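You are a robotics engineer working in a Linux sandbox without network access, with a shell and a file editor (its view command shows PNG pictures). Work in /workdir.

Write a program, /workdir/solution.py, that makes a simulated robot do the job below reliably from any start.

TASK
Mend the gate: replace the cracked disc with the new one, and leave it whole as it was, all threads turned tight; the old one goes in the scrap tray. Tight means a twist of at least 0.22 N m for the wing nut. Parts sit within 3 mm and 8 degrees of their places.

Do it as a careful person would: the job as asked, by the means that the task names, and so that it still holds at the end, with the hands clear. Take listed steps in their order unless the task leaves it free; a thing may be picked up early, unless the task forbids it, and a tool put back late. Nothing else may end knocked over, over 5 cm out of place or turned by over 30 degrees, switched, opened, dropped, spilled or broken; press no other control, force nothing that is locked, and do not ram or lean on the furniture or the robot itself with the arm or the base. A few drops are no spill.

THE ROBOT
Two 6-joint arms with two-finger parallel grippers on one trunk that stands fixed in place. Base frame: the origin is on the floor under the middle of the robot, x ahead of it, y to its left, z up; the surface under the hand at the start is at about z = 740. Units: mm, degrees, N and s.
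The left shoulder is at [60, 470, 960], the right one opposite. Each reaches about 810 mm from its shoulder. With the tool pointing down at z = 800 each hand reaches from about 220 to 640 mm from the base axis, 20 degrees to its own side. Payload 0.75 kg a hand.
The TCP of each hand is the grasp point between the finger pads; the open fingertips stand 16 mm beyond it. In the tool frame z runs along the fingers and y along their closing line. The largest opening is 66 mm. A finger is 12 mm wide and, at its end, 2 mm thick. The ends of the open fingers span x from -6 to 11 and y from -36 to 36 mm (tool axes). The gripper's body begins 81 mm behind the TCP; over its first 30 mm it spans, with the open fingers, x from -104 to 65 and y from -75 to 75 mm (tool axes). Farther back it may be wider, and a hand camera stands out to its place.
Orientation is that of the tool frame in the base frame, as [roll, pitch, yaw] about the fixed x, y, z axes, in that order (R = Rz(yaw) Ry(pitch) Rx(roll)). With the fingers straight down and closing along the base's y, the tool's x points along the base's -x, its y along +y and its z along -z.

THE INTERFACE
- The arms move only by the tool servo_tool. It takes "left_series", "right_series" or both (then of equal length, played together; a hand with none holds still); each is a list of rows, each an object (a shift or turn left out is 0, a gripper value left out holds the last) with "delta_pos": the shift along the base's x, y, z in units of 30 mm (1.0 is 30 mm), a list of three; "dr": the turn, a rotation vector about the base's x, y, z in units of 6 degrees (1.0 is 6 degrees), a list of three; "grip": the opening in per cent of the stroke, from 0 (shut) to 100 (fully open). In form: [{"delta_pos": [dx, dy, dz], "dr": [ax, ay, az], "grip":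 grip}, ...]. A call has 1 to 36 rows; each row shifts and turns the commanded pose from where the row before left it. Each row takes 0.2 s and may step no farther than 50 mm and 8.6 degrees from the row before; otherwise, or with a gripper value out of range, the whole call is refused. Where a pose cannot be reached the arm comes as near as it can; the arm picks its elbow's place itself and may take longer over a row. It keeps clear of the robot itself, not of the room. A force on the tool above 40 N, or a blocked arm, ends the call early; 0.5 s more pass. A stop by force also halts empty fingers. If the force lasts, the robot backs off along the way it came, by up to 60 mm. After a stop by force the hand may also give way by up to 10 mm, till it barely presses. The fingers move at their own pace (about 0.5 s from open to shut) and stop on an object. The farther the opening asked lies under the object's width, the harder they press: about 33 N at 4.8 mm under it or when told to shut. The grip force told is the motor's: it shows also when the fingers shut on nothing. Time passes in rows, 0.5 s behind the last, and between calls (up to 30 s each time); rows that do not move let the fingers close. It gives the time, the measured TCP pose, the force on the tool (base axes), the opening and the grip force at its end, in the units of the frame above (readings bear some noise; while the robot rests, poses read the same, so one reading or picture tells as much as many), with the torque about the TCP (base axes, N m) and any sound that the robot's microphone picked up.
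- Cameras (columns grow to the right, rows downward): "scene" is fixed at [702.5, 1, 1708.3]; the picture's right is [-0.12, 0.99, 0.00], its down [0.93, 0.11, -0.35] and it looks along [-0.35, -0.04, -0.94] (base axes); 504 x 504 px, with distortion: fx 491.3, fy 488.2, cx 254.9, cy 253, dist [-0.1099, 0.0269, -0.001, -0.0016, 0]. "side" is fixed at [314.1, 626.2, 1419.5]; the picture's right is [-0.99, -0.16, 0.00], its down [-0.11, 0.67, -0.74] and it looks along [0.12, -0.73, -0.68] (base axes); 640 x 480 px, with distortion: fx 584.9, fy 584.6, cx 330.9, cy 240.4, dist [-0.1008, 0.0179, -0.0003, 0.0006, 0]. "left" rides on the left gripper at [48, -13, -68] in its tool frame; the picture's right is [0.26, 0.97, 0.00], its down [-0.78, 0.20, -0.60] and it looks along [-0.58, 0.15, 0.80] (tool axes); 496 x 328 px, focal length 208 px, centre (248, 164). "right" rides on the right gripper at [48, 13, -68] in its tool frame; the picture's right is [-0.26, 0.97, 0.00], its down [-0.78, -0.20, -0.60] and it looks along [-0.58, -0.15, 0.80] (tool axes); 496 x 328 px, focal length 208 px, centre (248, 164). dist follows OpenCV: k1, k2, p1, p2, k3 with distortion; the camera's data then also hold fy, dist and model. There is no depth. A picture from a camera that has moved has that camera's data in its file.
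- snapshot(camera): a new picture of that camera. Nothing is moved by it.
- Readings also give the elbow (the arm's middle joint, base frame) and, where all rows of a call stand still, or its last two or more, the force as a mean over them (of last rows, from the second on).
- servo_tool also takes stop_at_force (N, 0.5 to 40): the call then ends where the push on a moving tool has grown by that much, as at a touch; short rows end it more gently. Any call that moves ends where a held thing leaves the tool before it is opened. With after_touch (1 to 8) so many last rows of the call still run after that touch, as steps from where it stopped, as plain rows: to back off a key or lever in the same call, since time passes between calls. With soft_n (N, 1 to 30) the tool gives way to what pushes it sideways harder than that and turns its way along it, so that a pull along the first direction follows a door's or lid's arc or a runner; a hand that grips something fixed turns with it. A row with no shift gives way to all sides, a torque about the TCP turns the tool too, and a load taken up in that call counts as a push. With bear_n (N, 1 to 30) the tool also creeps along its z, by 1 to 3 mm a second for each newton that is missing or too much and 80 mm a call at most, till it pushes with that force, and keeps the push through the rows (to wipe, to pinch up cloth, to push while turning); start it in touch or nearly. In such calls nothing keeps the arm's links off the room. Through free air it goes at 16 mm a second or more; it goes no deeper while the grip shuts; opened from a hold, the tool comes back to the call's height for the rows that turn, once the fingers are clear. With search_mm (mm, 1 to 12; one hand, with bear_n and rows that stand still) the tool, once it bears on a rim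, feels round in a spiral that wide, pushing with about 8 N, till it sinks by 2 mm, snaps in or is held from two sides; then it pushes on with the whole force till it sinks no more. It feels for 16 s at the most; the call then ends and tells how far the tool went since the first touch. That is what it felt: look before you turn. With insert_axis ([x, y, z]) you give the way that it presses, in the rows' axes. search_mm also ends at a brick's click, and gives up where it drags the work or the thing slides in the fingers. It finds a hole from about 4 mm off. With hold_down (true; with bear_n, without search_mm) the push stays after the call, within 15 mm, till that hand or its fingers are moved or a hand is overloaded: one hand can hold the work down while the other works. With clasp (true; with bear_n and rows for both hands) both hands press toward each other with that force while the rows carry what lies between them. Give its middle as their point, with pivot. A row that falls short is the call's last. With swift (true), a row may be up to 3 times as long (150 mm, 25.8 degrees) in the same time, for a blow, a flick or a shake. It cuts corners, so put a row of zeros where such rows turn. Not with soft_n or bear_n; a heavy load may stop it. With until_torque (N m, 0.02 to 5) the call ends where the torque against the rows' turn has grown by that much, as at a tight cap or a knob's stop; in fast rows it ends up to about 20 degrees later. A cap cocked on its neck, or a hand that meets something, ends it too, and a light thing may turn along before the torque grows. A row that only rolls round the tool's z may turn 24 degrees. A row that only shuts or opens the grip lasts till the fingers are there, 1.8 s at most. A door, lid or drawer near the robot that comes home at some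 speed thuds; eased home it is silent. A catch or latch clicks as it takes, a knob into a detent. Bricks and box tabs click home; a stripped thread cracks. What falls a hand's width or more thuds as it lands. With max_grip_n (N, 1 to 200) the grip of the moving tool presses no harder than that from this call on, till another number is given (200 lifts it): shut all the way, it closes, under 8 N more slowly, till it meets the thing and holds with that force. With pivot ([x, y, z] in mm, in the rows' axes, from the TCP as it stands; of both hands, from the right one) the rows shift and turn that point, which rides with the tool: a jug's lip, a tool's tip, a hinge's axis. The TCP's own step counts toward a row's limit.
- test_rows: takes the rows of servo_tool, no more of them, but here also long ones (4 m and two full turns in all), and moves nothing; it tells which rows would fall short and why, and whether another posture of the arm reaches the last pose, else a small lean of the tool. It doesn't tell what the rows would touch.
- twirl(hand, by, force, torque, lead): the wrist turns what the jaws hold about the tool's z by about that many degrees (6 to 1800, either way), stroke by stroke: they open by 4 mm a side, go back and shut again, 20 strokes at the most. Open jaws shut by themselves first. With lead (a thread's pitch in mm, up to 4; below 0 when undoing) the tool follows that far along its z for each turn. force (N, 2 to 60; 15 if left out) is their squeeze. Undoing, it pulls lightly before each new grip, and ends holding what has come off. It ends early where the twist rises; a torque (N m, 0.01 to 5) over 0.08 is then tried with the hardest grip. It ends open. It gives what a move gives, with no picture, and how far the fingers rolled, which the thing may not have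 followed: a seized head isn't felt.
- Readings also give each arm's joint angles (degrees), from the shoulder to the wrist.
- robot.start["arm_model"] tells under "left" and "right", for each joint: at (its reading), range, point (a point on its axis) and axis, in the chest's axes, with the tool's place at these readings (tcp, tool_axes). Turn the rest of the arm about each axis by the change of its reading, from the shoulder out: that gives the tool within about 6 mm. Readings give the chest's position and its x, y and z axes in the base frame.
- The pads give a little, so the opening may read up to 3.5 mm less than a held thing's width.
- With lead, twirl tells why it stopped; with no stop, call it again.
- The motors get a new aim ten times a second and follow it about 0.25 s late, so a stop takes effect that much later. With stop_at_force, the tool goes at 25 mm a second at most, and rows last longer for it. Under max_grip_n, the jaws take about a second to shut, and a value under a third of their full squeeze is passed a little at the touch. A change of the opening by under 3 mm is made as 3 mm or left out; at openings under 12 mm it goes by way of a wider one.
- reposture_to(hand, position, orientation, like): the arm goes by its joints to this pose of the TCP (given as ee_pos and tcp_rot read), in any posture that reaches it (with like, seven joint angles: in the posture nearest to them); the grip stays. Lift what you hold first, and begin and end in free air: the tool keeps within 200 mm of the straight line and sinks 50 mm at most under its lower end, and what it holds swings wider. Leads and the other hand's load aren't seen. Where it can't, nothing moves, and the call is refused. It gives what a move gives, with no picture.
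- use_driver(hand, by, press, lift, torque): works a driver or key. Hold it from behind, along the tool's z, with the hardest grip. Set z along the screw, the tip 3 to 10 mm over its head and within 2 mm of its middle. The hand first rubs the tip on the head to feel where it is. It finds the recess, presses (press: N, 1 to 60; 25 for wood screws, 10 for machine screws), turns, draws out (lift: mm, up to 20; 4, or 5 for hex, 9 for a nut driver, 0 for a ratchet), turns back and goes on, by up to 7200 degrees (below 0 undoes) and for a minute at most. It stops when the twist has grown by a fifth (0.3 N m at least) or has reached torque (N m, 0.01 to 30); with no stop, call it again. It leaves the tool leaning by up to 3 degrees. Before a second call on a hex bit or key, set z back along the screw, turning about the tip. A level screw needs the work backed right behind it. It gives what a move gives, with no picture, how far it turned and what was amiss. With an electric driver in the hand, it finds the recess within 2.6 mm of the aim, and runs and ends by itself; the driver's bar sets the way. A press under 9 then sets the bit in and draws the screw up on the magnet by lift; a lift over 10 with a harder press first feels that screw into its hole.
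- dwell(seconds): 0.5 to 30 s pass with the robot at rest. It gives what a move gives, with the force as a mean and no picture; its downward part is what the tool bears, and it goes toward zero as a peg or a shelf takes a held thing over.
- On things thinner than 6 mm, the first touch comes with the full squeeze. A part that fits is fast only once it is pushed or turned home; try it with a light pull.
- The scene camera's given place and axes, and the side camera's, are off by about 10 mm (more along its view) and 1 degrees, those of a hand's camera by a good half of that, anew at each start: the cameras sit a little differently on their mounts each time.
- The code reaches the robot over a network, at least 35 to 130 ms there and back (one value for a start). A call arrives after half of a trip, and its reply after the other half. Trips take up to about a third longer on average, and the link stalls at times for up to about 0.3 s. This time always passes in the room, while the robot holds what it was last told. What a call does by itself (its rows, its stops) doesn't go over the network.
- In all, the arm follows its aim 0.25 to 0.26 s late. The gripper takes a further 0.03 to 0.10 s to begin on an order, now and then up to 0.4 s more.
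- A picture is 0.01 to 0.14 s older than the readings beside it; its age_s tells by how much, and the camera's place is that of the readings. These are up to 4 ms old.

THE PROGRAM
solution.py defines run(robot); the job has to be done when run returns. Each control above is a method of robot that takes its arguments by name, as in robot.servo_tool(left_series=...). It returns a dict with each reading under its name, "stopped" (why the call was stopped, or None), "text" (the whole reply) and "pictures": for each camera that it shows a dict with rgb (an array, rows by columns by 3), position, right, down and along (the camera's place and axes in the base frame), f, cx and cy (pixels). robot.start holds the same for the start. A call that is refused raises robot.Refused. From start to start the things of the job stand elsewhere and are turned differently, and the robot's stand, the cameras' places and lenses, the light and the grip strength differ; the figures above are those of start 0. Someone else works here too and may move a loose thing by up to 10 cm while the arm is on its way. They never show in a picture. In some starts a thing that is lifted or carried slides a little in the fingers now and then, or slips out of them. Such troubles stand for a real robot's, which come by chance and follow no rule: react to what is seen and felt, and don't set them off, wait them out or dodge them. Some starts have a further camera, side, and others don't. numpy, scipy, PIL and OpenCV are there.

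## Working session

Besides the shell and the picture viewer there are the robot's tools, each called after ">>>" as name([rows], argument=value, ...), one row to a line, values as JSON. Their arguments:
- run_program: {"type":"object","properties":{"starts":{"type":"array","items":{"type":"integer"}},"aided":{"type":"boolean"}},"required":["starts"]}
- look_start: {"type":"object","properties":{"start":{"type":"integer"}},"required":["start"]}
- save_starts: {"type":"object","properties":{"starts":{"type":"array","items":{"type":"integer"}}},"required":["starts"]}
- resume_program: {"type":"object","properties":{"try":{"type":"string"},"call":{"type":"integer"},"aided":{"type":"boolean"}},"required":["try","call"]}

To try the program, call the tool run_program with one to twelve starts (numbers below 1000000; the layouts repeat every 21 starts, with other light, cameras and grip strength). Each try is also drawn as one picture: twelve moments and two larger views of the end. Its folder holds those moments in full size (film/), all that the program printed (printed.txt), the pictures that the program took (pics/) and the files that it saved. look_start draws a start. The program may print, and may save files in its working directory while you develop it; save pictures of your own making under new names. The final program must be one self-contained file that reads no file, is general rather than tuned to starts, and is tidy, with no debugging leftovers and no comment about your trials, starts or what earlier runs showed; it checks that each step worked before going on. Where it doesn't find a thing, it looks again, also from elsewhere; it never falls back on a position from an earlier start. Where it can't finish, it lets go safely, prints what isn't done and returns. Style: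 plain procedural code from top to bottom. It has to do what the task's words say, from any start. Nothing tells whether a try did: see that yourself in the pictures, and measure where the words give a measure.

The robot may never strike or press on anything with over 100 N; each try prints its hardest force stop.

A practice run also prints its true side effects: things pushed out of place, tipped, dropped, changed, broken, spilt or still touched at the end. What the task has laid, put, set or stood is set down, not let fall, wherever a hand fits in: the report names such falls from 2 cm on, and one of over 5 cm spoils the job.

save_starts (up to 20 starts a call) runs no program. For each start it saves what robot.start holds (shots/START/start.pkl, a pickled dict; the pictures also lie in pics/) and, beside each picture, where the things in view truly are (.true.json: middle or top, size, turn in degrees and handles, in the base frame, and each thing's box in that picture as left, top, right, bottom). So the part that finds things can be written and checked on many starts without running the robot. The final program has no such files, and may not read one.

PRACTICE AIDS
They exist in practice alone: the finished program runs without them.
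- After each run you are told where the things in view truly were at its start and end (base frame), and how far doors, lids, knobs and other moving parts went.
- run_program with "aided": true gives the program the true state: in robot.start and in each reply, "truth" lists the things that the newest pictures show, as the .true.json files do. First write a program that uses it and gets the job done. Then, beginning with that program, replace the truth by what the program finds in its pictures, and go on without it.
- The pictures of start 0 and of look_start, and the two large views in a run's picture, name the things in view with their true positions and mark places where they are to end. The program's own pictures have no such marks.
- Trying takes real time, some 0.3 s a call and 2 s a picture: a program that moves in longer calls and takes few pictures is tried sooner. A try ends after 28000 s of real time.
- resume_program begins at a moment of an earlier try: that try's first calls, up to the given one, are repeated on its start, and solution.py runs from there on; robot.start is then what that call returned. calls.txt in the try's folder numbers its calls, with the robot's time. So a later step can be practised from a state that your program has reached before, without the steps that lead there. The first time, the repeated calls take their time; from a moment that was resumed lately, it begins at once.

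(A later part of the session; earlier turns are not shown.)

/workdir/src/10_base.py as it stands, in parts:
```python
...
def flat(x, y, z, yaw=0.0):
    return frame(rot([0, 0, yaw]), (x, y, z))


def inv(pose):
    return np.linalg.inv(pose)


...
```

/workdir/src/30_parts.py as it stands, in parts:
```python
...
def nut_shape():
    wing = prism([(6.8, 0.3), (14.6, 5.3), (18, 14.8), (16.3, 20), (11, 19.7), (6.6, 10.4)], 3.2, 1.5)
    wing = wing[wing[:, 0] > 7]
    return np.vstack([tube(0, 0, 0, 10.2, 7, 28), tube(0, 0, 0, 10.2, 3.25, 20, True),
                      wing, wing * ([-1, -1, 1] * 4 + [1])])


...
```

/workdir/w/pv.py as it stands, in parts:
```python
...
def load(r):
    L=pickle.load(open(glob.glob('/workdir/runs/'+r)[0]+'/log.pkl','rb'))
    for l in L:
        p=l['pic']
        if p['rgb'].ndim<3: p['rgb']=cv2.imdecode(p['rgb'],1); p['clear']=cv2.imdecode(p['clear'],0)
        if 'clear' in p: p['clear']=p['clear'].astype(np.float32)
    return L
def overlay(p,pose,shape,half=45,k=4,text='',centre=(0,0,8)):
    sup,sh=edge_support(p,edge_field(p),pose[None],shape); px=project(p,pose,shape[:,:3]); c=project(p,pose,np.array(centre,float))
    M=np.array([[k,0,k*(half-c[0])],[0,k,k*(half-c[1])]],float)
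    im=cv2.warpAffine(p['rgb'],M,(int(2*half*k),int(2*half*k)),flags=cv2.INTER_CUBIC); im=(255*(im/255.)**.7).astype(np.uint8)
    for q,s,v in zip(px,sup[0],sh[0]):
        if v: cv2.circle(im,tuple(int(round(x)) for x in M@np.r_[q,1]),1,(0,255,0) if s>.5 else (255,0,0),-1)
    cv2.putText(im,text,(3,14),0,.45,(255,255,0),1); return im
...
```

```bash
cd /workdir; cat src/40_steps.py src/50_job.py
```

```text
# ---------------------------------------------------------------- finding things again

def find_panel(arm):
    """Measure the panel from above and then from near by, and set the survey's map right by it."""
    for turn in (0, -50, 50, None, 0, -50):
        if turn is None:
            survey([])
            continue
        go = swing_to if tool(arm)[2, 3] > 950 else travel
        go(arm, viewpoint(arm, carry(panel(), (81, 0, 0)), 140, turn))
        S.active = arm
        if not watch(arm, (20, 20, 45))["sighted"]:
            continue
        travel(arm, viewpoint(arm, carry(panel(), (70, 0, 0)), 80, -70), None if arm.part else 30)
        if watch(arm, (0, 5, 15))["sighted"]:
            break
    else:
        raise Trouble("the hand's camera does not show the panel")
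    if np.linalg.norm(panel()[:2, 3] - S.origin) > 35:
        S.origin = panel()[:2, 3]
    if S.board is not None:
        S.skew, S.board = panel() @ inv(S.board), None
        for thing in S.surveyed:
            thing.pose = S.skew @ thing.pose


def call(arm):
    """Let this arm work while the other stays aside."""
    if S.active is not arm:
        if S.active:
            retire(S.active)
        find_panel(arm)


def scan(arm, thing, picture):
    """The best fit of a thing on the stud or within 12 cm of its last place, apart from the other things."""
    best, most, step = None, 0.95, max(thing.radius * 0.8, 24)
    others = [other for other in S.parts if other is not thing and not on_stud(other)]
    guesses = [(carry(panel(), (0, 0, thing.seat)), [2, 2, 8])]
    for shift in np.mgrid[-120:121:step, -120:121:step, :1].reshape(3, -1).T:
        place = thing.pose[:3, 3] + shift
        guesses.append(((*place[:2], PANEL_Z if beyond_panel(place) < 0 else TABLE_Z), [0.6 * step, 0.6 * step, 4]))
    for place, reach in guesses:
        seen = inv(camera(arm)) @ flat(*place, heading(thing.pose))
        if seen[2, 3] < 30 or np.any(np.abs(project(picture, seen, (0, 0, 0)) - [248, 164]) > [260, 176]):
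            continue
        pose, quality = fit_shape(picture, seen, thing.shape, reach + [0, 0, thing.period / 2], count=1200)
        pose = camera(arm) @ pose
        if quality > most and all(np.linalg.norm((pose - other.pose)[:2, 3]) > 12 for other in others):
            best, most = pose, quality
    S.quality = most
    return best


def search(arm, thing):
    """Look for a thing that is not where it was, from several sides and then with the fixed cameras."""
    for height, turn in ((70, -60), (110, 0), (110, -120), (110, 110), (150, 50)):
        travel(arm, viewpoint(arm, thing.pose[:3, 3], height, turn))
        pose = scan(arm, thing, watch(arm, (0, 5, 20, 45)))
        if pose is not None:
            thing.pose = pose
            return
    if thing is not S.new_disc:
        raise Trouble("the " + thing.name + " is not to be found")
    survey([thing])
    call(arm)


def watch_panel(arm):
    """Measure the panel from where the hand is; if it has gone, find it and give None."""
    picture = watch(arm, (0, 5, 12))
    if picture["sighted"]:
        return picture
    find_panel(arm)
    return None


# ---------------------------------------------------------------- handling a part

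def carried(arm):
    return tool(arm) @ arm.held


def on_stud(part):
    return np.hypot(*on_panel(part.pose)[:2, 3]) < 6


def seated(part):
    """Whether a part sits on the stud at its height, and the disc with its gate over the entrance."""
    pose = on_panel(part.pose)
    return on_stud(part) and abs(pose[2, 3] - part.seat) < 3.5 and (part.period < 360 or abs(heading(pose)) < 5)


def lift(arm, height):
    """Raise the tool straight up by at least so much."""
    goal = raised(tool(arm), height + 1.5)
    for attempt in range(5):
        glide(arm, goal, pace=4.0 if arm.part else 6.0, insist=2.0 if attempt else 1.0)
        if tool(arm)[2, 3] > goal[2, 3] - 4:
            return
    raise Trouble("the hand does not rise")


def take(arm, part, grasp):
    """Go down on a part and close the fingers on it; False if that did not work."""
    for height, within in ((part.top - part.pinch[2] + 8, 2.0), (0, 1.0), (0, 1.0), (0, 1.0)):
        settle(arm, raised(part.pose @ grasp.pose, height), within=within, level=4.0 if height else 1.5)
        if not spot(arm, part, watch(arm)) and height:
            return False
        if np.abs(carry(part.pose @ grasp.pose, TIP) - carry(tool(arm), TIP)).max() < 1.7:
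            break
    grip(arm, 0)
    if not grasp.width - 5 < arm.gap < grasp.width + 1.5:
        grip(arm, grasp.width + 16)
        return False
    arm.part, arm.width, arm.held = part, grasp.width, inv(tool(arm)) @ part.pose
    arm.held[1, 3] -= carry(arm.held, part.pinch)[1]
    return True


def release(arm):
    arm.part.pose, arm.part = carried(arm), None
    grip(arm, arm.width + 16)


def draw_off(arm):
    """Draw the held part up off the stud; if the panel comes along, put it back and give False."""
    watch(arm)
    for _ in range(8):
        before, angles = on_panel(carried(arm)), arm.angles
        if before[2, 3] > STUD_TOP + 3:
            return True
        rise = 7.0 if before[2, 3] < arm.part.seat + 7 else 11.0
        goal = panel() @ flat(0, 0, before[2, 3] + rise, heading(before)) @ inv(arm.held)
        settle(arm, goal, arm.held[:3, 3], within=3.0, level=3.0, tries=4)
        watch(arm)
        if on_panel(carried(arm))[2, 3] < before[2, 3] + 2:
            drive(arm, [joints(arm) + (angles - arm.angles) * share for share in (0.25, 0.5, 0.75, 1, 1)])
            break
    release(arm)
    return False


def set_down(arm, pose):
    """Lower the held part onto its place and let go."""
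    settle(arm, raised(pose, 9) @ inv(arm.held), arm.held[:3, 3], within=3.0, level=4.0)
    watch(arm)
    idle = S.reply[arm.hand + "_wrist_force"][2]
    for attempt in range(4):
        glide(arm, raised(pose, -2.5) @ inv(arm.held), arm.held[:3, 3], insist=2.0 if attempt else 1.0)
        if carried(arm)[2, 3] < pose[2, 3] + 1.2 or S.reply[arm.hand + "_wrist_force"][2] > idle + 6:
            break
    part = arm.part
    release(arm)
    part.pose = flat(*part.pose[:2, 3], pose[2, 3], heading(part.pose))


def put_down(arm, pose):
    """Carry the held part to a free place and set it down there."""
    pose = on_panel(pose)
    travel(arm, raised(panel() @ pose, 20) @ inv(arm.held))
    watch(arm)
    set_down(arm, panel() @ pose)


def park(arm):
    """Set the held part down wherever that is easiest."""
    places, costs = free_places(arm.part, relief(arm.part))
    place = choose(arm, places, costs + np.linalg.norm(places[:, :3, 3] - carried(arm)[:3, 3], axis=1) / 100)
    if place is None:
        raise Trouble("there is no place for the " + arm.part.name)
    put_down(arm, place)


def tray_goals():
    return np.array([flat(*S.tray.pose[:2, 3], TABLE_Z + 4, yaw) for yaw in range(0, 360, 15)])


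def lay_in_tray(arm, end):
    """Set the held part down in the tray; if that is gone or out of reach, somewhere else for the time being."""
    for turn in (-90, 0, 90, -45, 45):
        travel(arm, raised(end, 45) @ inv(arm.held))
        found = spot_tray(arm, watch(arm))
        if found and np.linalg.norm((S.tray.pose - end)[:2, 3]) < 9:
            set_down(arm, flat(*S.tray.pose[:2, 3], TABLE_Z + 4, heading(end)))
            return
        if not found:
            travel(arm, viewpoint(arm, S.tray.pose[:3, 3], 110, turn))
            found = spot_tray(arm, watch(arm))
        end = choose(arm, tray_goals(), 0)
        if end is None:
            break
    park(arm)
    if not found:
        survey([S.tray])


def hole(arm):
    """Where the foot of the held part's hole is, in the panel's frame."""
    return on_panel(carried(arm))[:3, 3]


def hole_to(arm, place, height, yaw):
    """The tool's pose that puts the held part's hole there, and that hole in the tool's frame."""
    return panel() @ flat(*place, height, yaw) @ inv(arm.held), arm.held[:3, 3]


def line_up(arm, place, yaw):
    """Hold the part just above the stud's top, its hole at this place; False if it does not get there."""
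    for attempt in range(7):
        if hole(arm)[2] > STUD_TOP + 25 or np.hypot(*hole(arm)[:2]) > 10:
            travel(arm, hole_to(arm, (0, 0), STUD_TOP + 12, yaw)[0])
        else:
            settle(arm, *hole_to(arm, place, STUD_TOP + 4.5, yaw), within=0.5, level=1.6)
        if watch_panel(arm) and np.linalg.norm(hole(arm)[:2] - place) < 0.8 + 0.1 * attempt and hole(arm)[2] < STUD_TOP + 7.5:
            return True
    return False


def slide_down(arm, yaw):
    """Slide the held part down the stud to its seat; False if it rests on the stud's top or has come off it."""
    seat, stalls = arm.part.seat, 0
    while hole(arm)[2] > seat + 2 and stalls < 4:
        place, height = hole(arm)[:2], hole(arm)[2]
        if height > STUD_TOP - 2 and np.hypot(*place) > 3:
            return False
        if height > STUD_TOP - 2:
            glide(arm, *hole_to(arm, -0.3 * place, STUD_TOP - 4 - stalls, yaw), pace=1.5, tilt=4.0, insist=1 + stalls / 3)
        else:
            glide(arm, *hole_to(arm, (0, 0), max(height - 10, seat - 1.5), yaw), pace=3.0, insist=1.5)
        watch(arm)
        stalls += hole(arm)[2] > height - 1.5
    return hole(arm)[2] < min(seat + 6, STUD_TOP - 1.8) and np.hypot(*hole(arm)[:2]) < 3


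def thread_on(arm, end):
    """Bring the held part's hole over the stud, slide it down to its seat and let go."""
    part, yaw, drift = arm.part, heading(on_panel(end)), np.zeros(2)
    for _ in range(8):
        if not line_up(arm, -drift, yaw):
            continue
        start = hole(arm)[:2]
        glide(arm, *hole_to(arm, start, STUD_TOP - 4, yaw), pace=2.5, tilt=4.0)
        watch(arm)
        drift = np.clip(0.4 * drift + 0.6 * (hole(arm)[:2] - start), -2.5, 2.5)
        if slide_down(arm, yaw):
            release(arm)
            part.pose = panel() @ flat(0, 0, part.seat, heading(on_panel(part.pose)))
            return
        lift(arm, max(STUD_TOP + 4 - hole(arm)[2], 3))
    park(arm)


def make_trip(part, goals, finals, deliver=None):
    """Plan one trip with a part and make it, as far as that works. deliver puts the part at one of its goals."""
    trip = plan(part, goals, finals, deliver is not None)
    if trip.arm is not S.active:
        call(trip.arm)
        return
    arm, part.pose, end = trip.arm, trip.start, on_panel(trip.end)
    travel(arm, raised(part.pose @ trip.grasp.pose, part.top + 28), trip.grasp.width + 16)
    picture = watch(arm)
    expected = part.pose
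    if not spot(arm, part, picture, 14, 20):
        search(arm, part)
        return
    if np.linalg.norm((part.pose - expected)[:2, 3]) > 8 or not take(arm, part, trip.grasp):
        return
    try:
        if on_stud(part) and not draw_off(arm):
            return
        (deliver if trip.final else put_down)(arm, panel() @ end)
    except Slipped:
        part.pose, arm.part = carried(arm), None
        lift(arm, 25)
        grip(arm, 30)
        search(arm, part)
        return
    if S.active is arm:
        lift(arm, part.top + 6)
        if not spot(arm, part, watch(arm), 6, 20, 2.5):
            search(arm, part)


# ---------------------------------------------------------------- the wing nut's thread

def wrist_roll(arm):
    return wrap(heading(tool(arm)) - home(arm, panel()))


def twist(arm):
    return S.reply[arm.hand + "_ft_torque"][2]


def over_stud(arm, height, turn):
    return upright(*carry(panel(), (0, 0, height)), home(arm, panel()) + turn) @ frame(place=-TIP)


def grip_nut(arm, sense):
    """Look at the nut and take it by its hub, wound back for a stroke: sense is 1 to undo it, -1 to do it up.

    The fingers close a little off centre, so that they draw a panel that has crept back to its place."""
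    nut = S.nut
    for _ in range(6):
        if np.hypot(*carry(on_panel(tool(arm)), TIP)[:2]) > 6 or arm.gap < 40:
            travel(arm, over_stud(arm, 56, -90), 46)
        else:
            lift(arm, max(on_panel(nut.pose)[2, 3] + 8 - carry(on_panel(tool(arm)), TIP)[2], 3))
            roll(arm, -90 - wrist_roll(arm))
        picture = watch_panel(arm)
        if picture is None or not (spot(arm, nut, picture, 2, 35, 2) or spot(arm, nut, picture, 2, 90, 5)):
            continue
        height = np.clip(on_panel(nut.pose)[2, 3] + 0.5, 19, nut.seat)
        nut.pose = panel() @ flat(0, 0, height, heading(on_panel(nut.pose)))
        turn = wrap(heading(nut.pose) - home(arm, panel()) + 82 * sense, 180) - 70 * sense
        tip = carry(on_panel(tool(arm)), TIP)
        if tip[2] > height + 20 or np.hypot(*tip[:2]) > 4:
            settle(arm, over_stud(arm, min(tip[2], height + 22), -90), within=1.5, level=4.0)
            watch(arm)
        roll(arm, turn - wrist_roll(arm))
        goal = over_stud(arm, height + 3.3, turn)
        homeward = np.clip(goal[:2, 1] @ (S.origin - panel()[:2, 3]) / 6, -2.5, 2.5)
        settle(arm, goal @ frame(place=(0, homeward, 0)), within=1.5)
        grip(arm, 0)
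        if 10 < arm.gap < 15:
            return
        grip(arm, 46)
    raise Trouble("the fingers get no hold on the wing nut")


def leave_nut(arm, sense):
    relax(arm, 0)
    grip(arm, 46)
    S.nut.pose = panel() @ flat(0, 0, on_panel(S.nut.pose)[2, 3] + 0.5 * sense, heading(on_panel(tool(arm))) - 20 * sense)


def undo_nut(arm, strokes):
    """Turn the nut anticlockwise by so many half turns, bearing on it so that the panel stays put."""
    for stroke in range(strokes):
        grip_nut(arm, 1)
        low = on_panel(S.nut.pose)[2, 3] < 21 and stroke < 2
        press(arm, 9 if low else 3)
        if low:
            roll(arm, 60, 8)
        roll(arm, 90 - wrist_roll(arm))
        leave_nut(arm, 1)


def do_up_nut(arm):
    """Run the nut down and turn it on until the twist is well over what is asked."""
    running, firm = [], 0
    for _ in range(26):
        grip_nut(arm, -1)
        near, last = on_panel(S.nut.pose)[2, 3] < 20.5, 0.0
        press(arm, 10 if firm else 5 if near else 3)
        while wrist_roll(arm) > (-150 if firm else -82) and firm < 14:
            roll(arm, -8 if firm else -15 if near else -30, 16)
            load = twist(arm) - (np.median(running) if len(running) > 4 else 0.1)
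            S.loads = getattr(S, 'loads', []) + [round(load, 2)]
            if firm and min(load, last) > TIGHT:
                leave_nut(arm, -1)
                return
            if firm:
                firm += 1
            elif load > 0.15 and on_panel(S.nut.pose)[2, 3] < 22:
                press(arm, 10)
                firm = 1
            else:
                running.append(twist(arm))
            last = load
        leave_nut(arm, -1)
        if firm >= 14:
            break
    raise Trouble("the wing nut does not tighten")


def gate_is_whole(arm):
    """Look whether the nut is down and the disc is still in its place."""
    for turn in (-90, -45, -130, 0):
        travel(arm, over_stud(arm, 56, turn), 46)
        picture = watch_panel(arm)
        if picture and spot(arm, S.nut, picture, 2, 90, 5) and spot(arm, S.new_disc, picture, 2, 30):
            if seated(S.new_disc) and on_panel(S.nut.pose)[2, 3] < 21.5:
                return True
    return False


TIGHT = 0.33


# ---------------------------------------------------------------- the job

def worker():
    """The arm that reaches the stud best."""
    return min(S.arms, key=lambda arm: np.linalg.norm(arm.shoulder[:2] - panel()[:2, 3]))


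def seat_goals(part):
    return (panel() @ flat(0, 0, part.seat, 38 * (part is S.nut)))[None]


def put_aside(part):
    """Take a part off the stud and lay it down within reach."""
    for attempt in range(8):
        if not on_stud(part):
            return
        if part is S.nut and attempt % 2 == 0:
            call(worker())
            undo_nut(worker(), 2 if attempt else 14)
        make_trip(part, seat_goals(part), part.grasps[:3])
    raise Trouble("the " + part.name + " does not come off the stud")


def scrap(part):
    """Lay a part in the tray."""
    for _ in range(14):
        if np.abs((inv(S.tray.pose) @ part.pose)[:2, 3]).max() < 23:
            return
        make_trip(part, tray_goals(), [grasp for grasp in part.grasps if abs(grasp.lean) < 30], lay_in_tray)
    raise Trouble("the " + part.name + " does not get into the tray")


def put_on(part):
    """Put a part on the stud."""
    for _ in range(14):
        if seated(part):
            return
        make_trip(part, seat_goals(part), part.grasps[:3], thread_on)
    raise Trouble("the " + part.name + " does not get onto the stud")


def prepare(robot):
    """Set up the arms and the things, and find where they are."""
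    S.robot, S.active, S.parts, S.origin = robot, None, [], np.zeros(2)
    S.arms = [make_arm(hand, robot.start) for hand in HANDS]
    S.state, S.doubt = np.zeros(15), np.zeros((15, 15))
    for arm in S.arms:
        spread = inv(forward(arm, arm.angles)[1]) * [3, 3, 2, 2.2, 2.2, 2.5]
        S.doubt[arm.span, arm.span] = spread @ spread.T
        arm.mount, agreed = find_mount(arm, robot.start["pictures"][arm.hand])
    S.nut = make_thing("wing nut", nut_shape(), 180, (0, 0, 2), 14, 25)
    S.spacer = make_thing("spacer", spacer_shape(), 0, (0, 0, 5), 18, 3)
    S.old_disc, S.new_disc = (make_thing(name, disc_shape(), 360, (28, 0, 6), 11) for name in ("cracked disc", "new disc"))
    S.tray = make_thing("scrap tray", tray_shape(), 90)
    survey([S.new_disc, S.tray])
    S.old_disc.pose, S.spacer.pose, S.nut.pose = (raised(panel(), height) for height in (0, 3, 19))
    S.parts = [S.nut, S.spacer, S.old_disc, S.new_disc]
    for part in S.parts:
        part.grasps = [make_grasp(part, way, lean) for way in ((180, 0, 90, 270) if part.period == 360 else (180,))
                       for lean in (0, 12, -12, 24, -24, 34, -34, 43, -43)]


def mend(todo):
    """Do the steps, striking each off the list; a gate that is not right at the end is taken apart once more."""
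    for _ in range(2):
        put_aside(S.nut)
        put_aside(S.spacer)
        scrap(S.old_disc)
        todo.discard("the cracked disc is not in the tray")
        put_on(S.new_disc)
        todo.discard("the new disc is not fitted")
        put_on(S.spacer)
        put_on(S.nut)
        call(worker())
        do_up_nut(S.active)
        if gate_is_whole(S.active):
            todo.clear()
            return
    raise Trouble("the parts do not sit as they should")


def withdraw(arm):
    """Set down whatever the hand still holds and put the arm aside."""
    try:
        if arm.part:
            park(arm)
    except (Trouble, Slipped):
        arm.part = None
    if arm.gap < 20:
        grip(arm, 34)
    retire(arm)


def run(robot):
    todo = {"the cracked disc is not in the tray", "the new disc is not fitted", "the gate is not closed and tight"}
    try:
        prepare(robot)
        mend(todo)
    except (Trouble, robot.Refused) as trouble:
        print("Stopped:", trouble)
    for arm in S.arms:
        withdraw(arm)
    print("Not done: " + "; ".join(sorted(todo)) if todo else "The gate is mended.")
```

```bash
cd /workdir; cat src/x_common.py; cat mk.sh w/t.sh; ls runs | tail -30
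```

```text
import sys, pickle, functools, traceback
np.set_printoptions(precision=2,suppress=True,linewidth=200,sign=' ',floatmode='fixed')
LOG=[]; TRACE=open('trace.txt','w'); S.T={}; NCALL=[0]
LINES=[]
def say(*a): print(*a,file=TRACE,flush=True); LINES.append(' '.join(map(str,a)))
def truths(r): return {t['name']:t for t in r.get('truth',[])}
def f1(v): return '['+' '.join('%.1f'%x for x in v)+']'
def pz(P): return f1(np.r_[P[:3,3],heading(P),np.degrees(np.arccos(min(1,abs(P[2,2]))))])
def extra(r):
    return ' '.join(l for l in r['text'].split('\n') if not l.startswith(('left_','right_','chest','time_s')) and 'allow' not in l and 'stops so far' not in l and l.strip())[:200]
def tell(tag,arm):
    r=S.reply; h=arm.hand
    say('%4.0f #%d %-9s'%(r['time_s'],NCALL[0],tag),h[0],f1(carry(inv(panel())@tool(arm),TIP)),'tilt',f1(np.degrees(tool(arm)[:2,2])),'yaw %.0f'%heading(inv(panel())@tool(arm)),'gap',arm.gap,'Fz',r[h+'_wrist_force'][2],'Tz',r[h+'_ft_torque'][2],
        ('part '+pz(on_panel(carried(arm)))) if arm.part else '')
DEPTH=[0]
def traced(name):
    fn=globals()[name]
    @functools.wraps(fn)
    def w(arm,*a,**k):
        DEPTH[0]+=1
        try: out=fn(arm,*a,**k)
        finally: DEPTH[0]-=1
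        if DEPTH[0]==0: tell(name+('!' if out is False else ''),arm)
        return out
    globals()[name]=w
for n in ('swing_to','travel','glide','settle','press','roll','grip','lift'): traced(n)
def headed(name):
    fn=globals()[name]
    def w(*a,**k):
        say('==',name,*[getattr(x,'hand',None) or getattr(x,'name','') for x in a if isinstance(x,SimpleNamespace)])
        try: out=fn(*a,**k)
        except Slipped: say('==!! SLIP in',name); raise
        if out is False: say('==!',name,'False')
        return out
    globals()[name]=w
for n in ('survey','find_panel','search','take','draw_off','set_down','thread_on','make_trip','undo_nut','do_up_nut','lay_in_tray','park','line_up','gate_is_whole','put_aside','scrap','put_on'): headed(n)
_note=note
def note(r):
    if r.get('stopped') or extra(r): say('   >>> ',r.get('stopped'),'|',extra(r))
    return _note(r)
_plan=plan
def plan(part,*a):
    t=_plan(part,*a); say('   plan',t.arm.hand,'way %.0f lean %d cost %.1f'%(heading(t.grasp.pose),t.grasp.lean,t.cost),pz(on_panel(t.start)),'->',pz(on_panel(t.end)),t.final); return t
def look(arm):
    r=S.robot.snapshot(camera=arm.hand); picture=dict(r['pictures'][arm.hand]); picture["clear"]=clear_view(arm,picture,arm.gap)
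    S.T=truths(r)
    LOG.append(dict(tag='',pic=dict(picture,clear=picture['clear'].astype(np.uint8),rgb=cv2.imencode('.png',picture['rgb'])[1]),cam=camera(arm),tool=tool(arm),panel=panel(),truth=S.T,hand=arm.hand,gap=arm.gap,mount=arm.mount,held=arm.held.copy() if arm.part else None,part=arm.part.name if arm.part else None,poses={t.name:t.pose for t in S.parts+[S.tray]}))
    LOG[-1]['pic']['clear']=cv2.imencode('.png',LOG[-1]['pic']['clear'])[1]
    return picture
def tr(n):
    T=S.T
    if n not in T: return ''
    t=T[n]
    if 'nuc end panel' in T and n!='nuc end panel':
        p=T['nuc end panel']; c=carry(inv(flat(*p['centre'][:2],757,p['yaw'])@flat(-81,0,0)),[*t['centre'][:2],t['foot_top_z'][0]])
        return 'T %.0f %.0f %.0f y%d t%d'%(*c,wrap(t['yaw']-p['yaw']),t['tilt'])
    return 'TW %d %d %d y%d t%d'%(*t['centre'][:2],t['foot_top_z'][0],t['yaw'],t['tilt'])
_watch=watch
def watch(arm,*a):
    p=_watch(arm,*a); LOG[-1].update(cam=camera(arm),tool=tool(arm),panel=panel())
    say('       watch',len(LOG)-1,'+' if p['sighted'] else 'NO',S.fit,f1(np.r_[carry(panel(),(81,0,0))[:2],S.state[14]]),tr('nuc end panel'),*(('q%.2f/%.2f'%S.quality,'at',pz(on_panel(carried(arm))),tr(arm.part.name)) if arm.part else ()))
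    return p
_spot=spot
def spot(arm,part,picture,*a,**k):
    ok=_spot(arm,part,picture,*a,**k); say('       spot',part.name,'q%.2f'%S.quality,'' if ok else 'FAIL',pz(on_panel(part.pose) if 'nuc end panel' in S.T else part.pose),tr(part.name)); return ok
_scan=scan
def scan(arm,thing,picture):
    P=_scan(arm,thing,picture); say('       scan',thing.name,'q%.2f'%S.quality,'None' if P is None else pz(on_panel(P) if 'nuc end panel' in S.T else P),tr(thing.name)); return P
_spot_tray=spot_tray
def spot_tray(arm,picture):
    ok=_spot_tray(arm,picture); say('       spot tray q%.2f'%S.quality,'' if ok else 'FAIL',pz(S.tray.pose),tr('scrap tray')); return ok
_mend=mend
def mend(todo):
    try: _mend(todo)
    except Trouble: say(traceback.format_exc()); raise
_run=run
DR=[]; _drive=drive
def drive(arm,postures,gap=None,insist=1.0):
    a0=joints(arm); l0=lead_now(arm); out=_drive(arm,postures,gap,insist)
    DR.append(dict(hand=arm.hand,a0=a0,l0=l0,goal=postures[-1],n=len(postures),a1=joints(arm),aim=arm.aim+bend(arm),lead=lead_now(arm),F=S.reply[arm.hand+'_wrist_force'],load=np.hypot(*(carry(tool(arm),WRIST)-arm.shoulder)[:2])/500,call=NCALL[0],caller=sys._getframe(1).f_code.co_name,part=arm.part and arm.part.name,t=S.reply['time_s']))
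    return out
EK=[]; _update=update_state; _grip=grip
def update_state(arm,seen,slide):
    EK.append(dict(hand=arm.hand,angles=arm.angles.copy(),seen=seen,slide=slide,T=S.T.get('nuc end panel'),state=S.state.copy(),fit=S.fit,part=bool(arm.part),n=len(LOG)-1,info=S.info)); return _update(arm,seen,slide)
def grip(arm,gap):
    EK.append(dict(grip=gap,hand=arm.hand,tip=carry(on_panel(tool(arm)),TIP))); return _grip(arm,gap)
class Counting:
    def __init__(s,r): s.r=r; s.start=r.start; s.Refused=r.Refused
    def __getattr__(s,n):
        def f(**k):
            NCALL[0]+=1
            return getattr(s.r,n)(**k)
        return f
def run(robot):
    try: _run(Counting(robot))
    except Exception as e: say(traceback.format_exc()); print('FAILED',repr(e),'t=%.0f'%S.reply['time_s'])
    finally:
        print(*['%s=%d'%(k.strip('= '),n) for k,n in ((k,sum(k in l for l in LINES)) for k in ('== make_trip','== search','SLIP','FAIL','== survey','== find_panel','>>>','take False','draw_off False','== line_up','== park')) if n],f1(10*np.array(getattr(S,'loads',[])[-5:])))
        pickle.dump(LOG,open('log.pkl','wb')); pickle.dump(DR,open('dr.pkl','wb')); pickle.dump((EK,S.arms[0].__dict__|dict(part=0),S.arms[1].__dict__|dict(part=0)),open('ek.pkl','wb'))
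#!/bin/bash
cd /workdir; cat src/[0-9]*.py src/x_common.py src/$1.py > solution.py
#!/bin/bash
# t.sh run pattern nlines [occurrence]
f=$(ls -d /workdir/runs/$1)/trace.txt
n=$(grep -n -- "$2" $f | sed -n "${4:-1}p" | cut -d: -f1)
sed -n "$((n-${5:-0})),$((n+$3))p" $f | sed 's/tilt \[[^]]*\] //; s/ Tz [-0-9.]*//; s/  */ /g' | cut -c1-${W:-170}
023_start4
023_start6
023_start7
023_start8
024_start11
024_start12
024_start13
024_start14
024_start15
024_start16
024_start18
024_start19
024_start3
024_start7
025_start0
025_start19
025_start20
025_start21
025_start22
025_start23
026_start20
026_start24
026_start25
026_start26
026_start27
026_start28
026_start29
026_start30
026_start31
026_start32
```

```bash
cd /workdir; python w/sum.py 026; W=200 w/t.sh 026_start28 "== thread_on" 45 3
```

```text
026_start20 creep max 16 end 16 yaw 2 tries [1, 1, 1] NO 9 
026_start24 creep max 9 end 8 yaw 2 tries [1, 1, 1] NO 10 
026_start25 creep max 6 end 6 yaw 1 tries [1, 1, 1] NO 12 
026_start26 creep max 19 end 19 yaw 5 tries [1, 1, 1] NO 9 
026_start27 creep max 8 end 8 yaw 3 tries [] NO 8 
026_start28 creep max 9 end 4 yaw 3 tries [1, 1, 1] NO 9 nut:search@394
026_start29 creep max 11 end 11 yaw 1 tries [1, 1, 1] NO 11 
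026_start30 creep max 6 end 1 yaw 2 tries [2, 1, 1] NO 12 nut:search@403
026_start31 creep max 14 end 14 yaw 3 tries [1, 1, 1] NO 12 
026_start32 creep max 29 end 29 yaw 3 tries [1, 1, 1] NO 8 
== thread_on right
== line_up right
 462 #382 travel r [-1.0 -0.4 48.2] yaw -142 gap 12.8 Fz -1.2 part [-1.9 -1.2 44.7 37.9 0.2]
 watch 81 + (0, 125, 126) [452.2 -116.1 -91.6] TW 451 -115 740 y-91 t0 q0.96/0.95 at [-1.9 -2.5 45.2 38.0 0.2] T -3 -2 47 y38 t0
 465 #385 settle r [0.8 0.7 36.6] yaw -142 gap 12.8 Fz 1.5 part [-0.3 -0.4 33.2 38.0 0.8]
 watch 82 + (0, 117, 118) [452.5 -116.1 -91.5] TW 451 -115 740 y-91 t0 q0.94/0.92 at [-0.1 -0.6 32.8 37.8 0.8] T -1 -0 35 y38 t1
 467 #387 glide r [0.4 0.6 31.4] yaw -142 gap 12.8 Fz 1.4 part [-0.7 -0.7 27.7 37.7 1.2]
 watch 83 + (0, 116, 117) [452.6 -116.0 -91.5] TW 451 -115 740 y-91 t0 q0.87/0.87 at [-0.8 -1.0 27.8 37.8 1.2] T -1 -1 30 y37 t1
 469 #389 glide r [0.6 0.9 30.6] yaw -142 gap 12.8 Fz 2.7 part [-0.5 -0.5 27.2 37.8 1.5]
 watch 84 + (0, 116, 117) [452.7 -115.9 -91.5] TW 451 -115 740 y-91 t0 q0.88/0.88 at [-0.5 -0.6 27.2 37.8 1.5] T -1 -0 29 y37 t2
 470 #391 glide r [0.5 1.2 30.4] yaw -142 gap 12.8 Fz 7.2 part [-0.7 -0.3 27.1 37.8 1.9]
 watch 85 + (0, 114, 116) [452.9 -115.8 -91.5] TW 451 -115 740 y-91 t0 q0.95/0.92 at [-0.7 -0.3 27.1 37.8 1.9] T -1 -0 29 y37 t2
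 472 #393 glide r [0.4 1.4 30.4] yaw -142 gap 12.8 Fz 10.6 part [-0.8 -0.0 27.1 37.8 2.3]
 watch 86 + (0, 115, 115) [452.8 -115.8 -91.5] TW 451 -115 740 y-91 t0 q1.01/1.02 at [-0.9 0.1 27.0 37.8 2.4] T -1 -0 28 y37 t3
 475 #395 grip r [0.4 2.0 30.8] yaw -142 gap 29.8 Fz -0.4 
 476 #396 lift r [0.3 1.9 55.3] yaw -142 gap 29.8 Fz -0.8 
 watch 87 + (0, 157, 160) [452.6 -115.6 -91.6] TW 451 -115 740 y-91 t0
 spot wing nut q0.31 FAIL [0.0 -0.0 25.0 37.8 0.0] T -31 4 -19 y165 t140
== search right wing nut
 480 #399 travel r [3.3 -19.8 93.4] yaw -101 gap 29.8 Fz 0.7 
 watch 88 + (0, 179, 186) [452.8 -115.3 -91.6] TW 451 -115 740 y-91 t0
 scan wing nut q0.95 None T -31 4 -19 y165 t140
 496 #402 travel r [22.8 -20.0 133.5] yaw -41 gap 29.8 Fz 1.1 
 watch 89 + (0, 164, 167) [453.2 -115.1 -91.5] TW 451 -115 740 y-91 t0
 scan wing nut q0.95 None T -31 4 -19 y165 t140
 516 #405 travel r [2.5 -34.1 135.8] yaw -161 gap 29.8 Fz -3.8 
 watch 90 + (0, 202, 207) [452.6 -115.9 -91.3] TW 451 -115 740 y-91 t0
 scan wing nut q0.95 None T -31 4 -19 y165 t140
 537 #408 travel r [31.2 5.2 134.3] yaw 69 gap 29.8 Fz 1.2 
 watch 91 + (0, 153, 157) [453.5 -115.0 -91.1] TW 451 -115 740 y-91 t0
 scan wing nut q0.95 None T -31 4 -19 y165 t140
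 555 #411 travel r [49.9 0.4 173.1] yaw 9 gap 29.8 Fz -2.1 
 watch 92 + (0, 117, 121) [453.1 -115.3 -91.1] TW 451 -115 740 y-91 t0
 scan wing nut q0.95 None T -31 4 -19 y165 t140
Traceback (most recent call last):
 File "solution.py", line 1548, in mend
 try: _mend(todo)
 ~~~~~^^^^^^
 File "solution.py", line 1442, in mend
 put_on(S.nut)
 ~~~~~~^^^^^^^
 File "solution.py", line 1505, in w
 try: out=fn(*a,**k)
 ~~^^^^^^^^
 File "solution.py", line 1407, in put_on
 make_trip(part, seat_goals(part), part.grasps[:3], thread_on)
```

```bash
cd /workdir; W=200 w/t.sh 026_start30 "== thread_on" 45 3
```

```text
== thread_on right
== line_up right
 479 #414 travel r [1.1 2.2 39.8] yaw -142 gap 12.7 Fz 1.3 part [-0.6 0.9 37.6 38.0 0.4]
 watch 89 + (0, 118, 118) [480.6 -155.8 -89.5] TW 484 -157 740 y-90 t0 q1.16/1.17 at [-0.3 -0.1 37.1 38.1 0.4] T -1 0 38 y38 t0
 486 #423 settle r [0.8 1.6 36.9] yaw -142 gap 12.7 Fz -0.7 part [-0.6 0.1 34.7 38.0 0.2]
 watch 90 + (0, 118, 119) [480.6 -155.8 -89.5] TW 484 -157 740 y-90 t0 q1.19/1.22 at [-0.4 -0.1 34.2 38.0 0.2] T -2 0 36 y38 t0
 488 #425 glide r [-0.1 3.4 30.4] yaw -142 gap 12.7 Fz 1.0 part [-1.2 1.9 27.8 38.0 0.7]
 watch 91 + (0, 116, 117) [480.7 -155.7 -89.5] TW 484 -157 740 y-90 t0 q1.15/1.16 at [-0.7 1.7 26.8 37.9 0.6] T -2 2 29 y38 t1
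 490 #427 grip r [0.4 2.6 28.1] yaw -142 gap 29.7 Fz 0.3 
 491 #428 lift r [-0.3 3.6 57.6] yaw -142 gap 29.7 Fz -2.8 
 watch 92 + (0, 170, 171) [480.4 -155.8 -89.6] TW 484 -157 740 y-90 t0
 spot wing nut q0.51 FAIL [0.0 0.0 25.0 37.9 0.0] T -24 3 -24 y-161 t74
== search right wing nut
 494 #431 travel r [-3.3 -15.1 93.1] yaw -107 gap 29.7 Fz -1.5 
 watch 93 + (0, 175, 181) [480.8 -155.4 -89.6] TW 484 -157 740 y-90 t0
 scan wing nut q0.95 None T -24 3 -24 y-161 t74
 512 #434 travel r [20.6 -21.6 133.2] yaw -47 gap 29.7 Fz 2.4 
 watch 94 + (0, 165, 172) [481.2 -155.3 -89.5] TW 484 -157 740 y-90 t0
 scan wing nut q0.95 None T -24 3 -24 y-161 t74
 532 #437 travel r [-9.2 -26.3 131.7] yaw -167 gap 29.7 Fz -4.0 
 watch 95 + (0, 199, 206) [480.1 -156.0 -89.4] TW 484 -157 740 y-90 t0
 scan wing nut q0.95 None T -24 3 -24 y-161 t74
 553 #440 travel r [24.8 8.9 133.0] yaw 63 gap 29.7 Fz -4.8 
 watch 96 + (0, 140, 143) [481.2 -155.2 -89.2] TW 484 -157 740 y-90 t0
 scan wing nut q0.95 None T -24 3 -24 y-161 t74
 571 #443 travel r [44.3 -0.3 173.6] yaw 3 gap 29.7 Fz 3.5 
 watch 97 + (0, 123, 126) [481.8 -155.2 -89.1] TW 484 -157 740 y-90 t0
 scan wing nut q0.95 None T -24 3 -24 y-161 t74
Traceback (most recent call last):
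 File "solution.py", line 1548, in mend
 try: _mend(todo)
 ~~~~~^^^^^^
 File "solution.py", line 1442, in mend
 put_on(S.nut)
 ~~~~~~^^^^^^^
 File "solution.py", line 1505, in w
 try: out=fn(*a,**k)
 ~~^^^^^^^^
 File "solution.py", line 1407, in put_on
 make_trip(part, seat_goals(part), part.grasps[:3], thread_on)
 ~~~~~~~~~^^^^^^^^^^^^^^^^^^^^^^^^^^^^^^^^^^^^^^^^^^^^^^^^^^^^
 File "solution.py", line 1505, in w
 try: out=fn(*a,**k)
 ~~^^^^^^^^
 File "solution.py", line 1261, in make_trip
 search(arm, part)
```

```bash
cd /workdir; W=200 w/t.sh 026_start28 "== put_on wing nut" 22 1;  W=200 w/t.sh 026_start30 "== put_on wing nut" 22 1; for r in runs/02[56]*; do echo $r $(awk '/== put_on wing nut/{f=1} f&&/== thread_on/{g=1} g&&/ at \[/{sub(/.* at /,""); a[++n]=$0} g&&/ grip /{for(i=1;i<=n;i++) if (i==1||i>=n-1) printf "%s | ", a[i]; exit}' $r/trace.txt); done
```

```text
== put_on wing nut
== make_trip wing nut
 plan right way 180 lean 0 cost 1.7 [94.3 7.9 -1.0 -3.4 0.0] -> [0.0 0.0 25.0 38.0 0.0] True
 447 #368 travel r [96.2 6.2 50.0] yaw 176 gap 29.6 Fz 0.6 
 watch 78 + (0, 104, 107) [450.9 -116.6 -91.6] TW 450 -116 740 y-91 t0
 spot wing nut q1.09 [93.7 7.5 -0.6 -2.8 0.0] T 93 7 0 y-3 t0
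== take right wing nut 
 451 #372 settle r [95.1 7.8 26.5] yaw 177 gap 29.6 Fz -1.6 
 watch 79 + (0, 92, 92) [450.7 -116.8 -91.5] TW 450 -116 740 y-91 t0
 spot wing nut q1.17 [94.5 7.7 -2.1 -2.7 0.0] T 93 7 0 y-3 t0
 455 #376 settle r [96.7 6.9 1.2] yaw 177 gap 30.0 Fz 6.3 
 watch 80 + (0, 74, 74) [451.0 -116.7 -91.5] TW 450 -116 740 y-91 t0
 spot wing nut q0.80 [94.6 7.5 -2.1 -2.8 0.0] T 93 7 0 y-3 t0
 456 #378 grip r [95.8 7.0 1.4] yaw 177 gap 12.8 Fz 3.4 
== thread_on right
== line_up right
 462 #382 travel r [-1.0 -0.4 48.2] yaw -142 gap 12.8 Fz -1.2 part [-1.9 -1.2 44.7 37.9 0.2]
 watch 81 + (0, 125, 126) [452.2 -116.1 -91.6] TW 451 -115 740 y-91 t0 q0.96/0.95 at [-1.9 -2.5 45.2 38.0 0.2] T -3 -2 47 y38 t0
 465 #385 settle r [0.8 0.7 36.6] yaw -142 gap 12.8 Fz 1.5 part [-0.3 -0.4 33.2 38.0 0.8]
 watch 82 + (0, 117, 118) [452.5 -116.1 -91.5] TW 451 -115 740 y-91 t0 q0.94/0.92 at [-0.1 -0.6 32.8 37.8 0.8] T -1 -0 35 y38 t1
 467 #387 glide r [0.4 0.6 31.4] yaw -142 gap 12.8 Fz 1.4 part [-0.7 -0.7 27.7 37.7 1.2]
 watch 83 + (0, 116, 117) [452.6 -116.0 -91.5] TW 451 -115 740 y-91 t0 q0.87/0.87 at [-0.8 -1.0 27.8 37.8 1.2] T -1 -1 30 y37 t1
 469 #389 glide r [0.6 0.9 30.6] yaw -142 gap 12.8 Fz 2.7 part [-0.5 -0.5 27.2 37.8 1.5]
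== put_on wing nut
== make_trip wing nut
 plan right way 180 lean 0 cost 1.1 [92.7 -6.5 -1.7 20.9 0.0] -> [0.0 0.0 25.0 38.0 0.0] True
 465 #402 travel r [92.9 -6.6 46.0] yaw -159 gap 30.0 Fz 0.1 
 watch 86 + (0, 106, 106) [479.8 -156.0 -89.5] TW 484 -157 740 y-90 t0
 spot wing nut q1.19 [92.3 -6.6 -0.9 20.7 0.0] T 92 -6 0 y21 t0
== take right wing nut 
 468 #405 settle r [94.7 -6.0 24.9] yaw -159 gap 30.0 Fz 0.6 
 watch 87 + (0, 95, 96) [479.9 -156.0 -89.5] TW 484 -157 740 y-90 t0
 spot wing nut q1.27 [92.1 -6.7 -0.7 21.1 0.0] T 92 -6 0 y21 t0
 472 #408 settle r [94.8 -6.0 0.7] yaw -159 gap 29.7 Fz 1.9 
 watch 88 + (0, 70, 70) [480.1 -155.8 -89.4] TW 484 -157 740 y-90 t0
 spot wing nut q1.35 [92.7 -6.3 -1.1 21.1 0.0] T 92 -6 0 y21 t0
 473 #410 grip r [94.7 -5.7 1.2] yaw -159 gap 12.7 Fz 0.1 
== thread_on right
== line_up right
 479 #414 travel r [1.1 2.2 39.8] yaw -142 gap 12.7 Fz 1.3 part [-0.6 0.9 37.6 38.0 0.4]
 watch 89 + (0, 118, 118) [480.6 -155.8 -89.5] TW 484 -157 740 y-90 t0 q1.16/1.17 at [-0.3 -0.1 37.1 38.1 0.4] T -1 0 38 y38 t0
 486 #423 settle r [0.8 1.6 36.9] yaw -142 gap 12.7 Fz -0.7 part [-0.6 0.1 34.7 38.0 0.2]
 watch 90 + (0, 118, 119) [480.6 -155.8 -89.5] TW 484 -157 740 y-90 t0 q1.19/1.22 at [-0.4 -0.1 34.2 38.0 0.2] T -2 0 36 y38 t0
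 488 #425 glide r [-0.1 3.4 30.4] yaw -142 gap 12.7 Fz 1.0 part [-1.2 1.9 27.8 38.0 0.7]
 watch 91 + (0, 116, 117) [480.7 -155.7 -89.5] TW 484 -157 740 y-90 t0 q1.15/1.16 at [-0.7 1.7 26.8 37.9 0.6] T -2 2 29 y38 t1
 490 #427 grip r [0.4 2.6 28.1] yaw -142 gap 29.7 Fz 0.3 
runs/025_start0 [2.7 -1.9 36.9 43.4 0.3] T 3 -2 37 y48 t1 | [-0.6 -0.2 33.5 40.5 0.2] T -1 -1 34 y43 t0 | [0.4 0.5 25.9 40.4 1.2] T -0 0 26 y42 t1 |
runs/025_start19 [-2.0 1.7 38.1 38.3 0.4] T -3 2 39 y-142 t2 | [0.1 0.0 35.4 38.0 0.4] T -1 1 37 y-143 t2 | [1.1 1.4 26.4 37.9 2.0] T -1 -1 27 y-142 t3 |
runs/025_start20 [-0.2 -1.2 40.3 37.8 0.3] T -1 -3 42 y38 t1 | [0.2 -0.1 34.1 37.8 0.8] T -1 -2 35 y38 t0 | [0.6 0.5 23.4 37.5 1.9] T 0 -1 25 y38 t1 |
runs/025_start21 [1.2 -1.7 40.2 37.9 0.2] T 1 -2 42 y38 t0 | [0.1 0.6 27.3 38.1 1.1] T -0 -0 28 y38 t1 | [0.7 1.0 25.5 38.0 1.3] T -0 -0 26 y38 t1 |
runs/025_start22 [-3.9 5.8 45.2 37.3 1.6] T -6 3 42 y37 t1 | [-0.2 0.0 34.1 37.6 0.6] T -1 -1 34 y38 t1 | [0.5 0.6 23.8 37.2 1.7] T -0 0 25 y37 t0 |
runs/025_start23 [-0.7 -2.2 40.9 43.2 0.0] T -2 -3 43 y62 t0 | [0.2 0.1 34.8 40.5 0.4] T -1 -1 35 y45 t3 | [1.2 0.2 25.0 38.7 1.1] T 1 -0 26 y42 t3 |
runs/026_start20 [0.9 -0.3 39.7 38.2 0.4] T 0 -1 41 y38 t0 | [0.7 -0.4 33.7 38.1 0.7] T 0 -1 35 y38 t1 | [0.9 -0.0 25.9 38.0 1.8] T 0 -1 27 y38 t2 |
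runs/026_start24 [-0.8 0.1 43.6 37.6 0.2] T -1 -1 45 y-142 t0 | [0.3 0.3 31.8 37.9 1.0] T -1 -1 33 y-142 t1 | [0.3 0.4 25.8 38.0 1.5] T -1 -1 27 y-142 t1 |
runs/026_start25 [-1.3 2.0 43.0 38.5 0.1] T -2 3 44 y38 t0 | [-0.6 -0.1 34.0 38.2 0.6] T -1 1 35 y38 t1 | [-0.1 0.4 27.0 37.5 1.3] T -1 1 27 y37 t1 |
runs/026_start26 [-2.3 -1.3 39.7 37.9 0.2] T -2 -1 41 y-142 t0 | [0.1 0.3 31.9 38.2 1.5] T -0 -1 33 y-142 t1 | [0.9 0.9 24.3 37.9 2.3] T -1 -1 26 y-142 t2 |
runs/026_start27
runs/026_start28 [-1.9 -2.5 45.2 38.0 0.2] T -3 -2 47 y38 t0 | [-0.7 -0.3 27.1 37.8 1.9] T -1 -0 29 y37 t2 | [-0.9 0.1 27.0 37.8 2.4] T -1 -0 28 y37 t3 |
runs/026_start29 [-0.2 0.6 39.4 37.9 0.4] T -1 0 40 y38 t0 | [-0.4 0.4 27.1 38.0 0.7] T -1 0 28 y38 t1 | [0.4 -0.0 24.8 38.0 0.8] T 1 -1 26 y38 t1 |
runs/026_start30 [-0.3 -0.1 37.1 38.1 0.4] T -1 0 38 y38 t0 | [-0.4 -0.1 34.2 38.0 0.2] T -2 0 36 y38 t0 | [-0.7 1.7 26.8 37.9 0.6] T -2 2 29 y38 t1 |
runs/026_start31 [-0.6 0.0 37.7 37.6 0.1] T -1 -1 38 y-142 t0 | [0.2 0.5 31.9 37.9 0.8] T -0 -0 32 y-141 t1 | [0.7 0.4 26.2 37.9 1.5] T -0 -0 26 y-141 t2 |
runs/026_start32 [0.9 -1.7 41.5 38.0 0.1] T 0 -3 43 y38 t0 | [-0.2 -1.4 27.6 38.1 1.6] T -1 -2 28 y38 t2 | [0.2 0.5 24.0 38.3 2.7] T -0 0 25 y38 t0 |
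```

```bash
cd /workdir; cat w/pv.py; ls w; nproc; grep -h "spot wing nut" runs/02[456]*/trace.txt | grep -v FAIL | awk '{gsub(/[\[\]]/,""); if ($13==0 && $10=="T") {n++; s+=$7; ss+=$7*$7}} END{print n, s/n, sqrt(ss/n-s*s/n/n)}';  grep -h "spot spacer" runs/02[456]*/trace.txt | grep -v FAIL | awk '{gsub(/[\[\]]/,""); if ($12==0 && $9=="T") {n++; s+=$6; ss+=$6*$6}} END{print n, s/n, sqrt(ss/n-s*s/n/n)}'; grep -h "spot .* disc" runs/02[456]*/trace.txt | grep -v FAIL | awk '{gsub(/[\[\]]/,""); if ($13==0 && $10=="T") {n++; s+=$7; ss+=$7*$7}} END{print n, s/n, sqrt(ss/n-s*s/n/n)}'
```

```text
import sys,glob,pickle,time; sys.path.insert(0,'/workdir/w'); from vis import save,tile
exec(''.join(open(f).read() for f in sorted(glob.glob('/workdir/src/[0-9]*.py'))))
np.set_printoptions(precision=2,suppress=True,linewidth=200)
def load(r):
    L=pickle.load(open(glob.glob('/workdir/runs/'+r)[0]+'/log.pkl','rb'))
    for l in L:
        p=l['pic']
        if p['rgb'].ndim<3: p['rgb']=cv2.imdecode(p['rgb'],1); p['clear']=cv2.imdecode(p['clear'],0)
        if 'clear' in p: p['clear']=p['clear'].astype(np.float32)
    return L
def overlay(p,pose,shape,half=45,k=4,text='',centre=(0,0,8)):
    sup,sh=edge_support(p,edge_field(p),pose[None],shape); px=project(p,pose,shape[:,:3]); c=project(p,pose,np.array(centre,float))
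    M=np.array([[k,0,k*(half-c[0])],[0,k,k*(half-c[1])]],float)
    im=cv2.warpAffine(p['rgb'],M,(int(2*half*k),int(2*half*k)),flags=cv2.INTER_CUBIC); im=(255*(im/255.)**.7).astype(np.uint8)
    for q,s,v in zip(px,sup[0],sh[0]):
        if v: cv2.circle(im,tuple(int(round(x)) for x in M@np.r_[q,1]),1,(0,255,0) if s>.5 else (255,0,0),-1)
    cv2.putText(im,text,(3,14),0,.45,(255,255,0),1); return im
def pz(P): return np.r_[P[:3,3],heading(P)]
a1.py
a2.py
a3.py
a4.py
a5.py
a6.py
a7.py
a8.py
b1.py
b2.py
b3.py
b4.py
b5.py
c1.py
c2.py
c3.py
c4.py
d1.py
d2.py
d3.py
d4.py
e1.py
ed.py
f1.py
fing.py
fing2.py
g1.py
g2.py
g3.py
g4.py
g5.py
g6.py
g7.py
g8.py
g9.py
h1.py
h2.py
h3.py
h4.py
kin.py
l2.py
l3.py
list.py
m.png
m2.png
mounts.pkl
p.sh
pv.py
res3.pkl
res4.pkl
shots.py
sum.py
t.sh
t1.py
t2.py
views.pkl
views2.pkl
vis.py
2
87 -1.23908 0.613705
96 0.00625 0.424464
185 -0.163784 0.327211
```

```bash
cd /workdir/w; cat > i1.py <<'E'
from pv import *
import re
items=[]
for r in sorted(glob.glob('/workdir/runs/02[456]*')):
    name=r.split('/')[-1]; L=None; last=None
    for line in open(r+'/trace.txt'):
        m=re.match(r'\s+watch (\d+) (\S+)',line)
        if m: last=(int(m[1]),m[2])
        m=re.match(r'\s+spot wing nut q(\S+)\s+\[(.*)\] T (\S+) (\S+) (\S+) y(\S+) t0',line)
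        if m and last[1]=='+' and m[5] in('0','-0','19'):
            if L is None: L=load(name)
            l=L[last[0]]; v=list(map(float,m[2].split()))
            z=float(m[5])
            if z==19 and last[0]>8: continue
            pic={k:l['pic'][k] for k in('rgb','clear','f','cx','cy')}
            pic['clear']=pic['clear'].astype(np.uint8)
            items.append(dict(run=name,n=last[0],pic=pic,P=inv(l['cam'])@l['panel'],v=v,z=z,q=float(m[1])))
pickle.dump(items,open('nuts.pkl','wb')); print(len(items),sum(i['z']==19 for i in items))
ims=[]
for it in sorted(items,key=lambda i:(i['P']@flat(*i['v'][:4]))[2,3])[:48:4]:
    p=it['pic']; p['clear']=p['clear'].astype(np.float32); P=it['P']@flat(*it['v'][:4])
    ims.append(overlay(p,P,nut_shape(),half=56,k=3,text='%s %d z%.1f'%(it['run'],it['n'],it['v'][2]-it['z'])))
cv2.imwrite('m.png',np.vstack([np.hstack(ims[i:i+4]) for i in range(0,12,4)])[...,::-1])
E
python i1.py
```

```text
139 52
```

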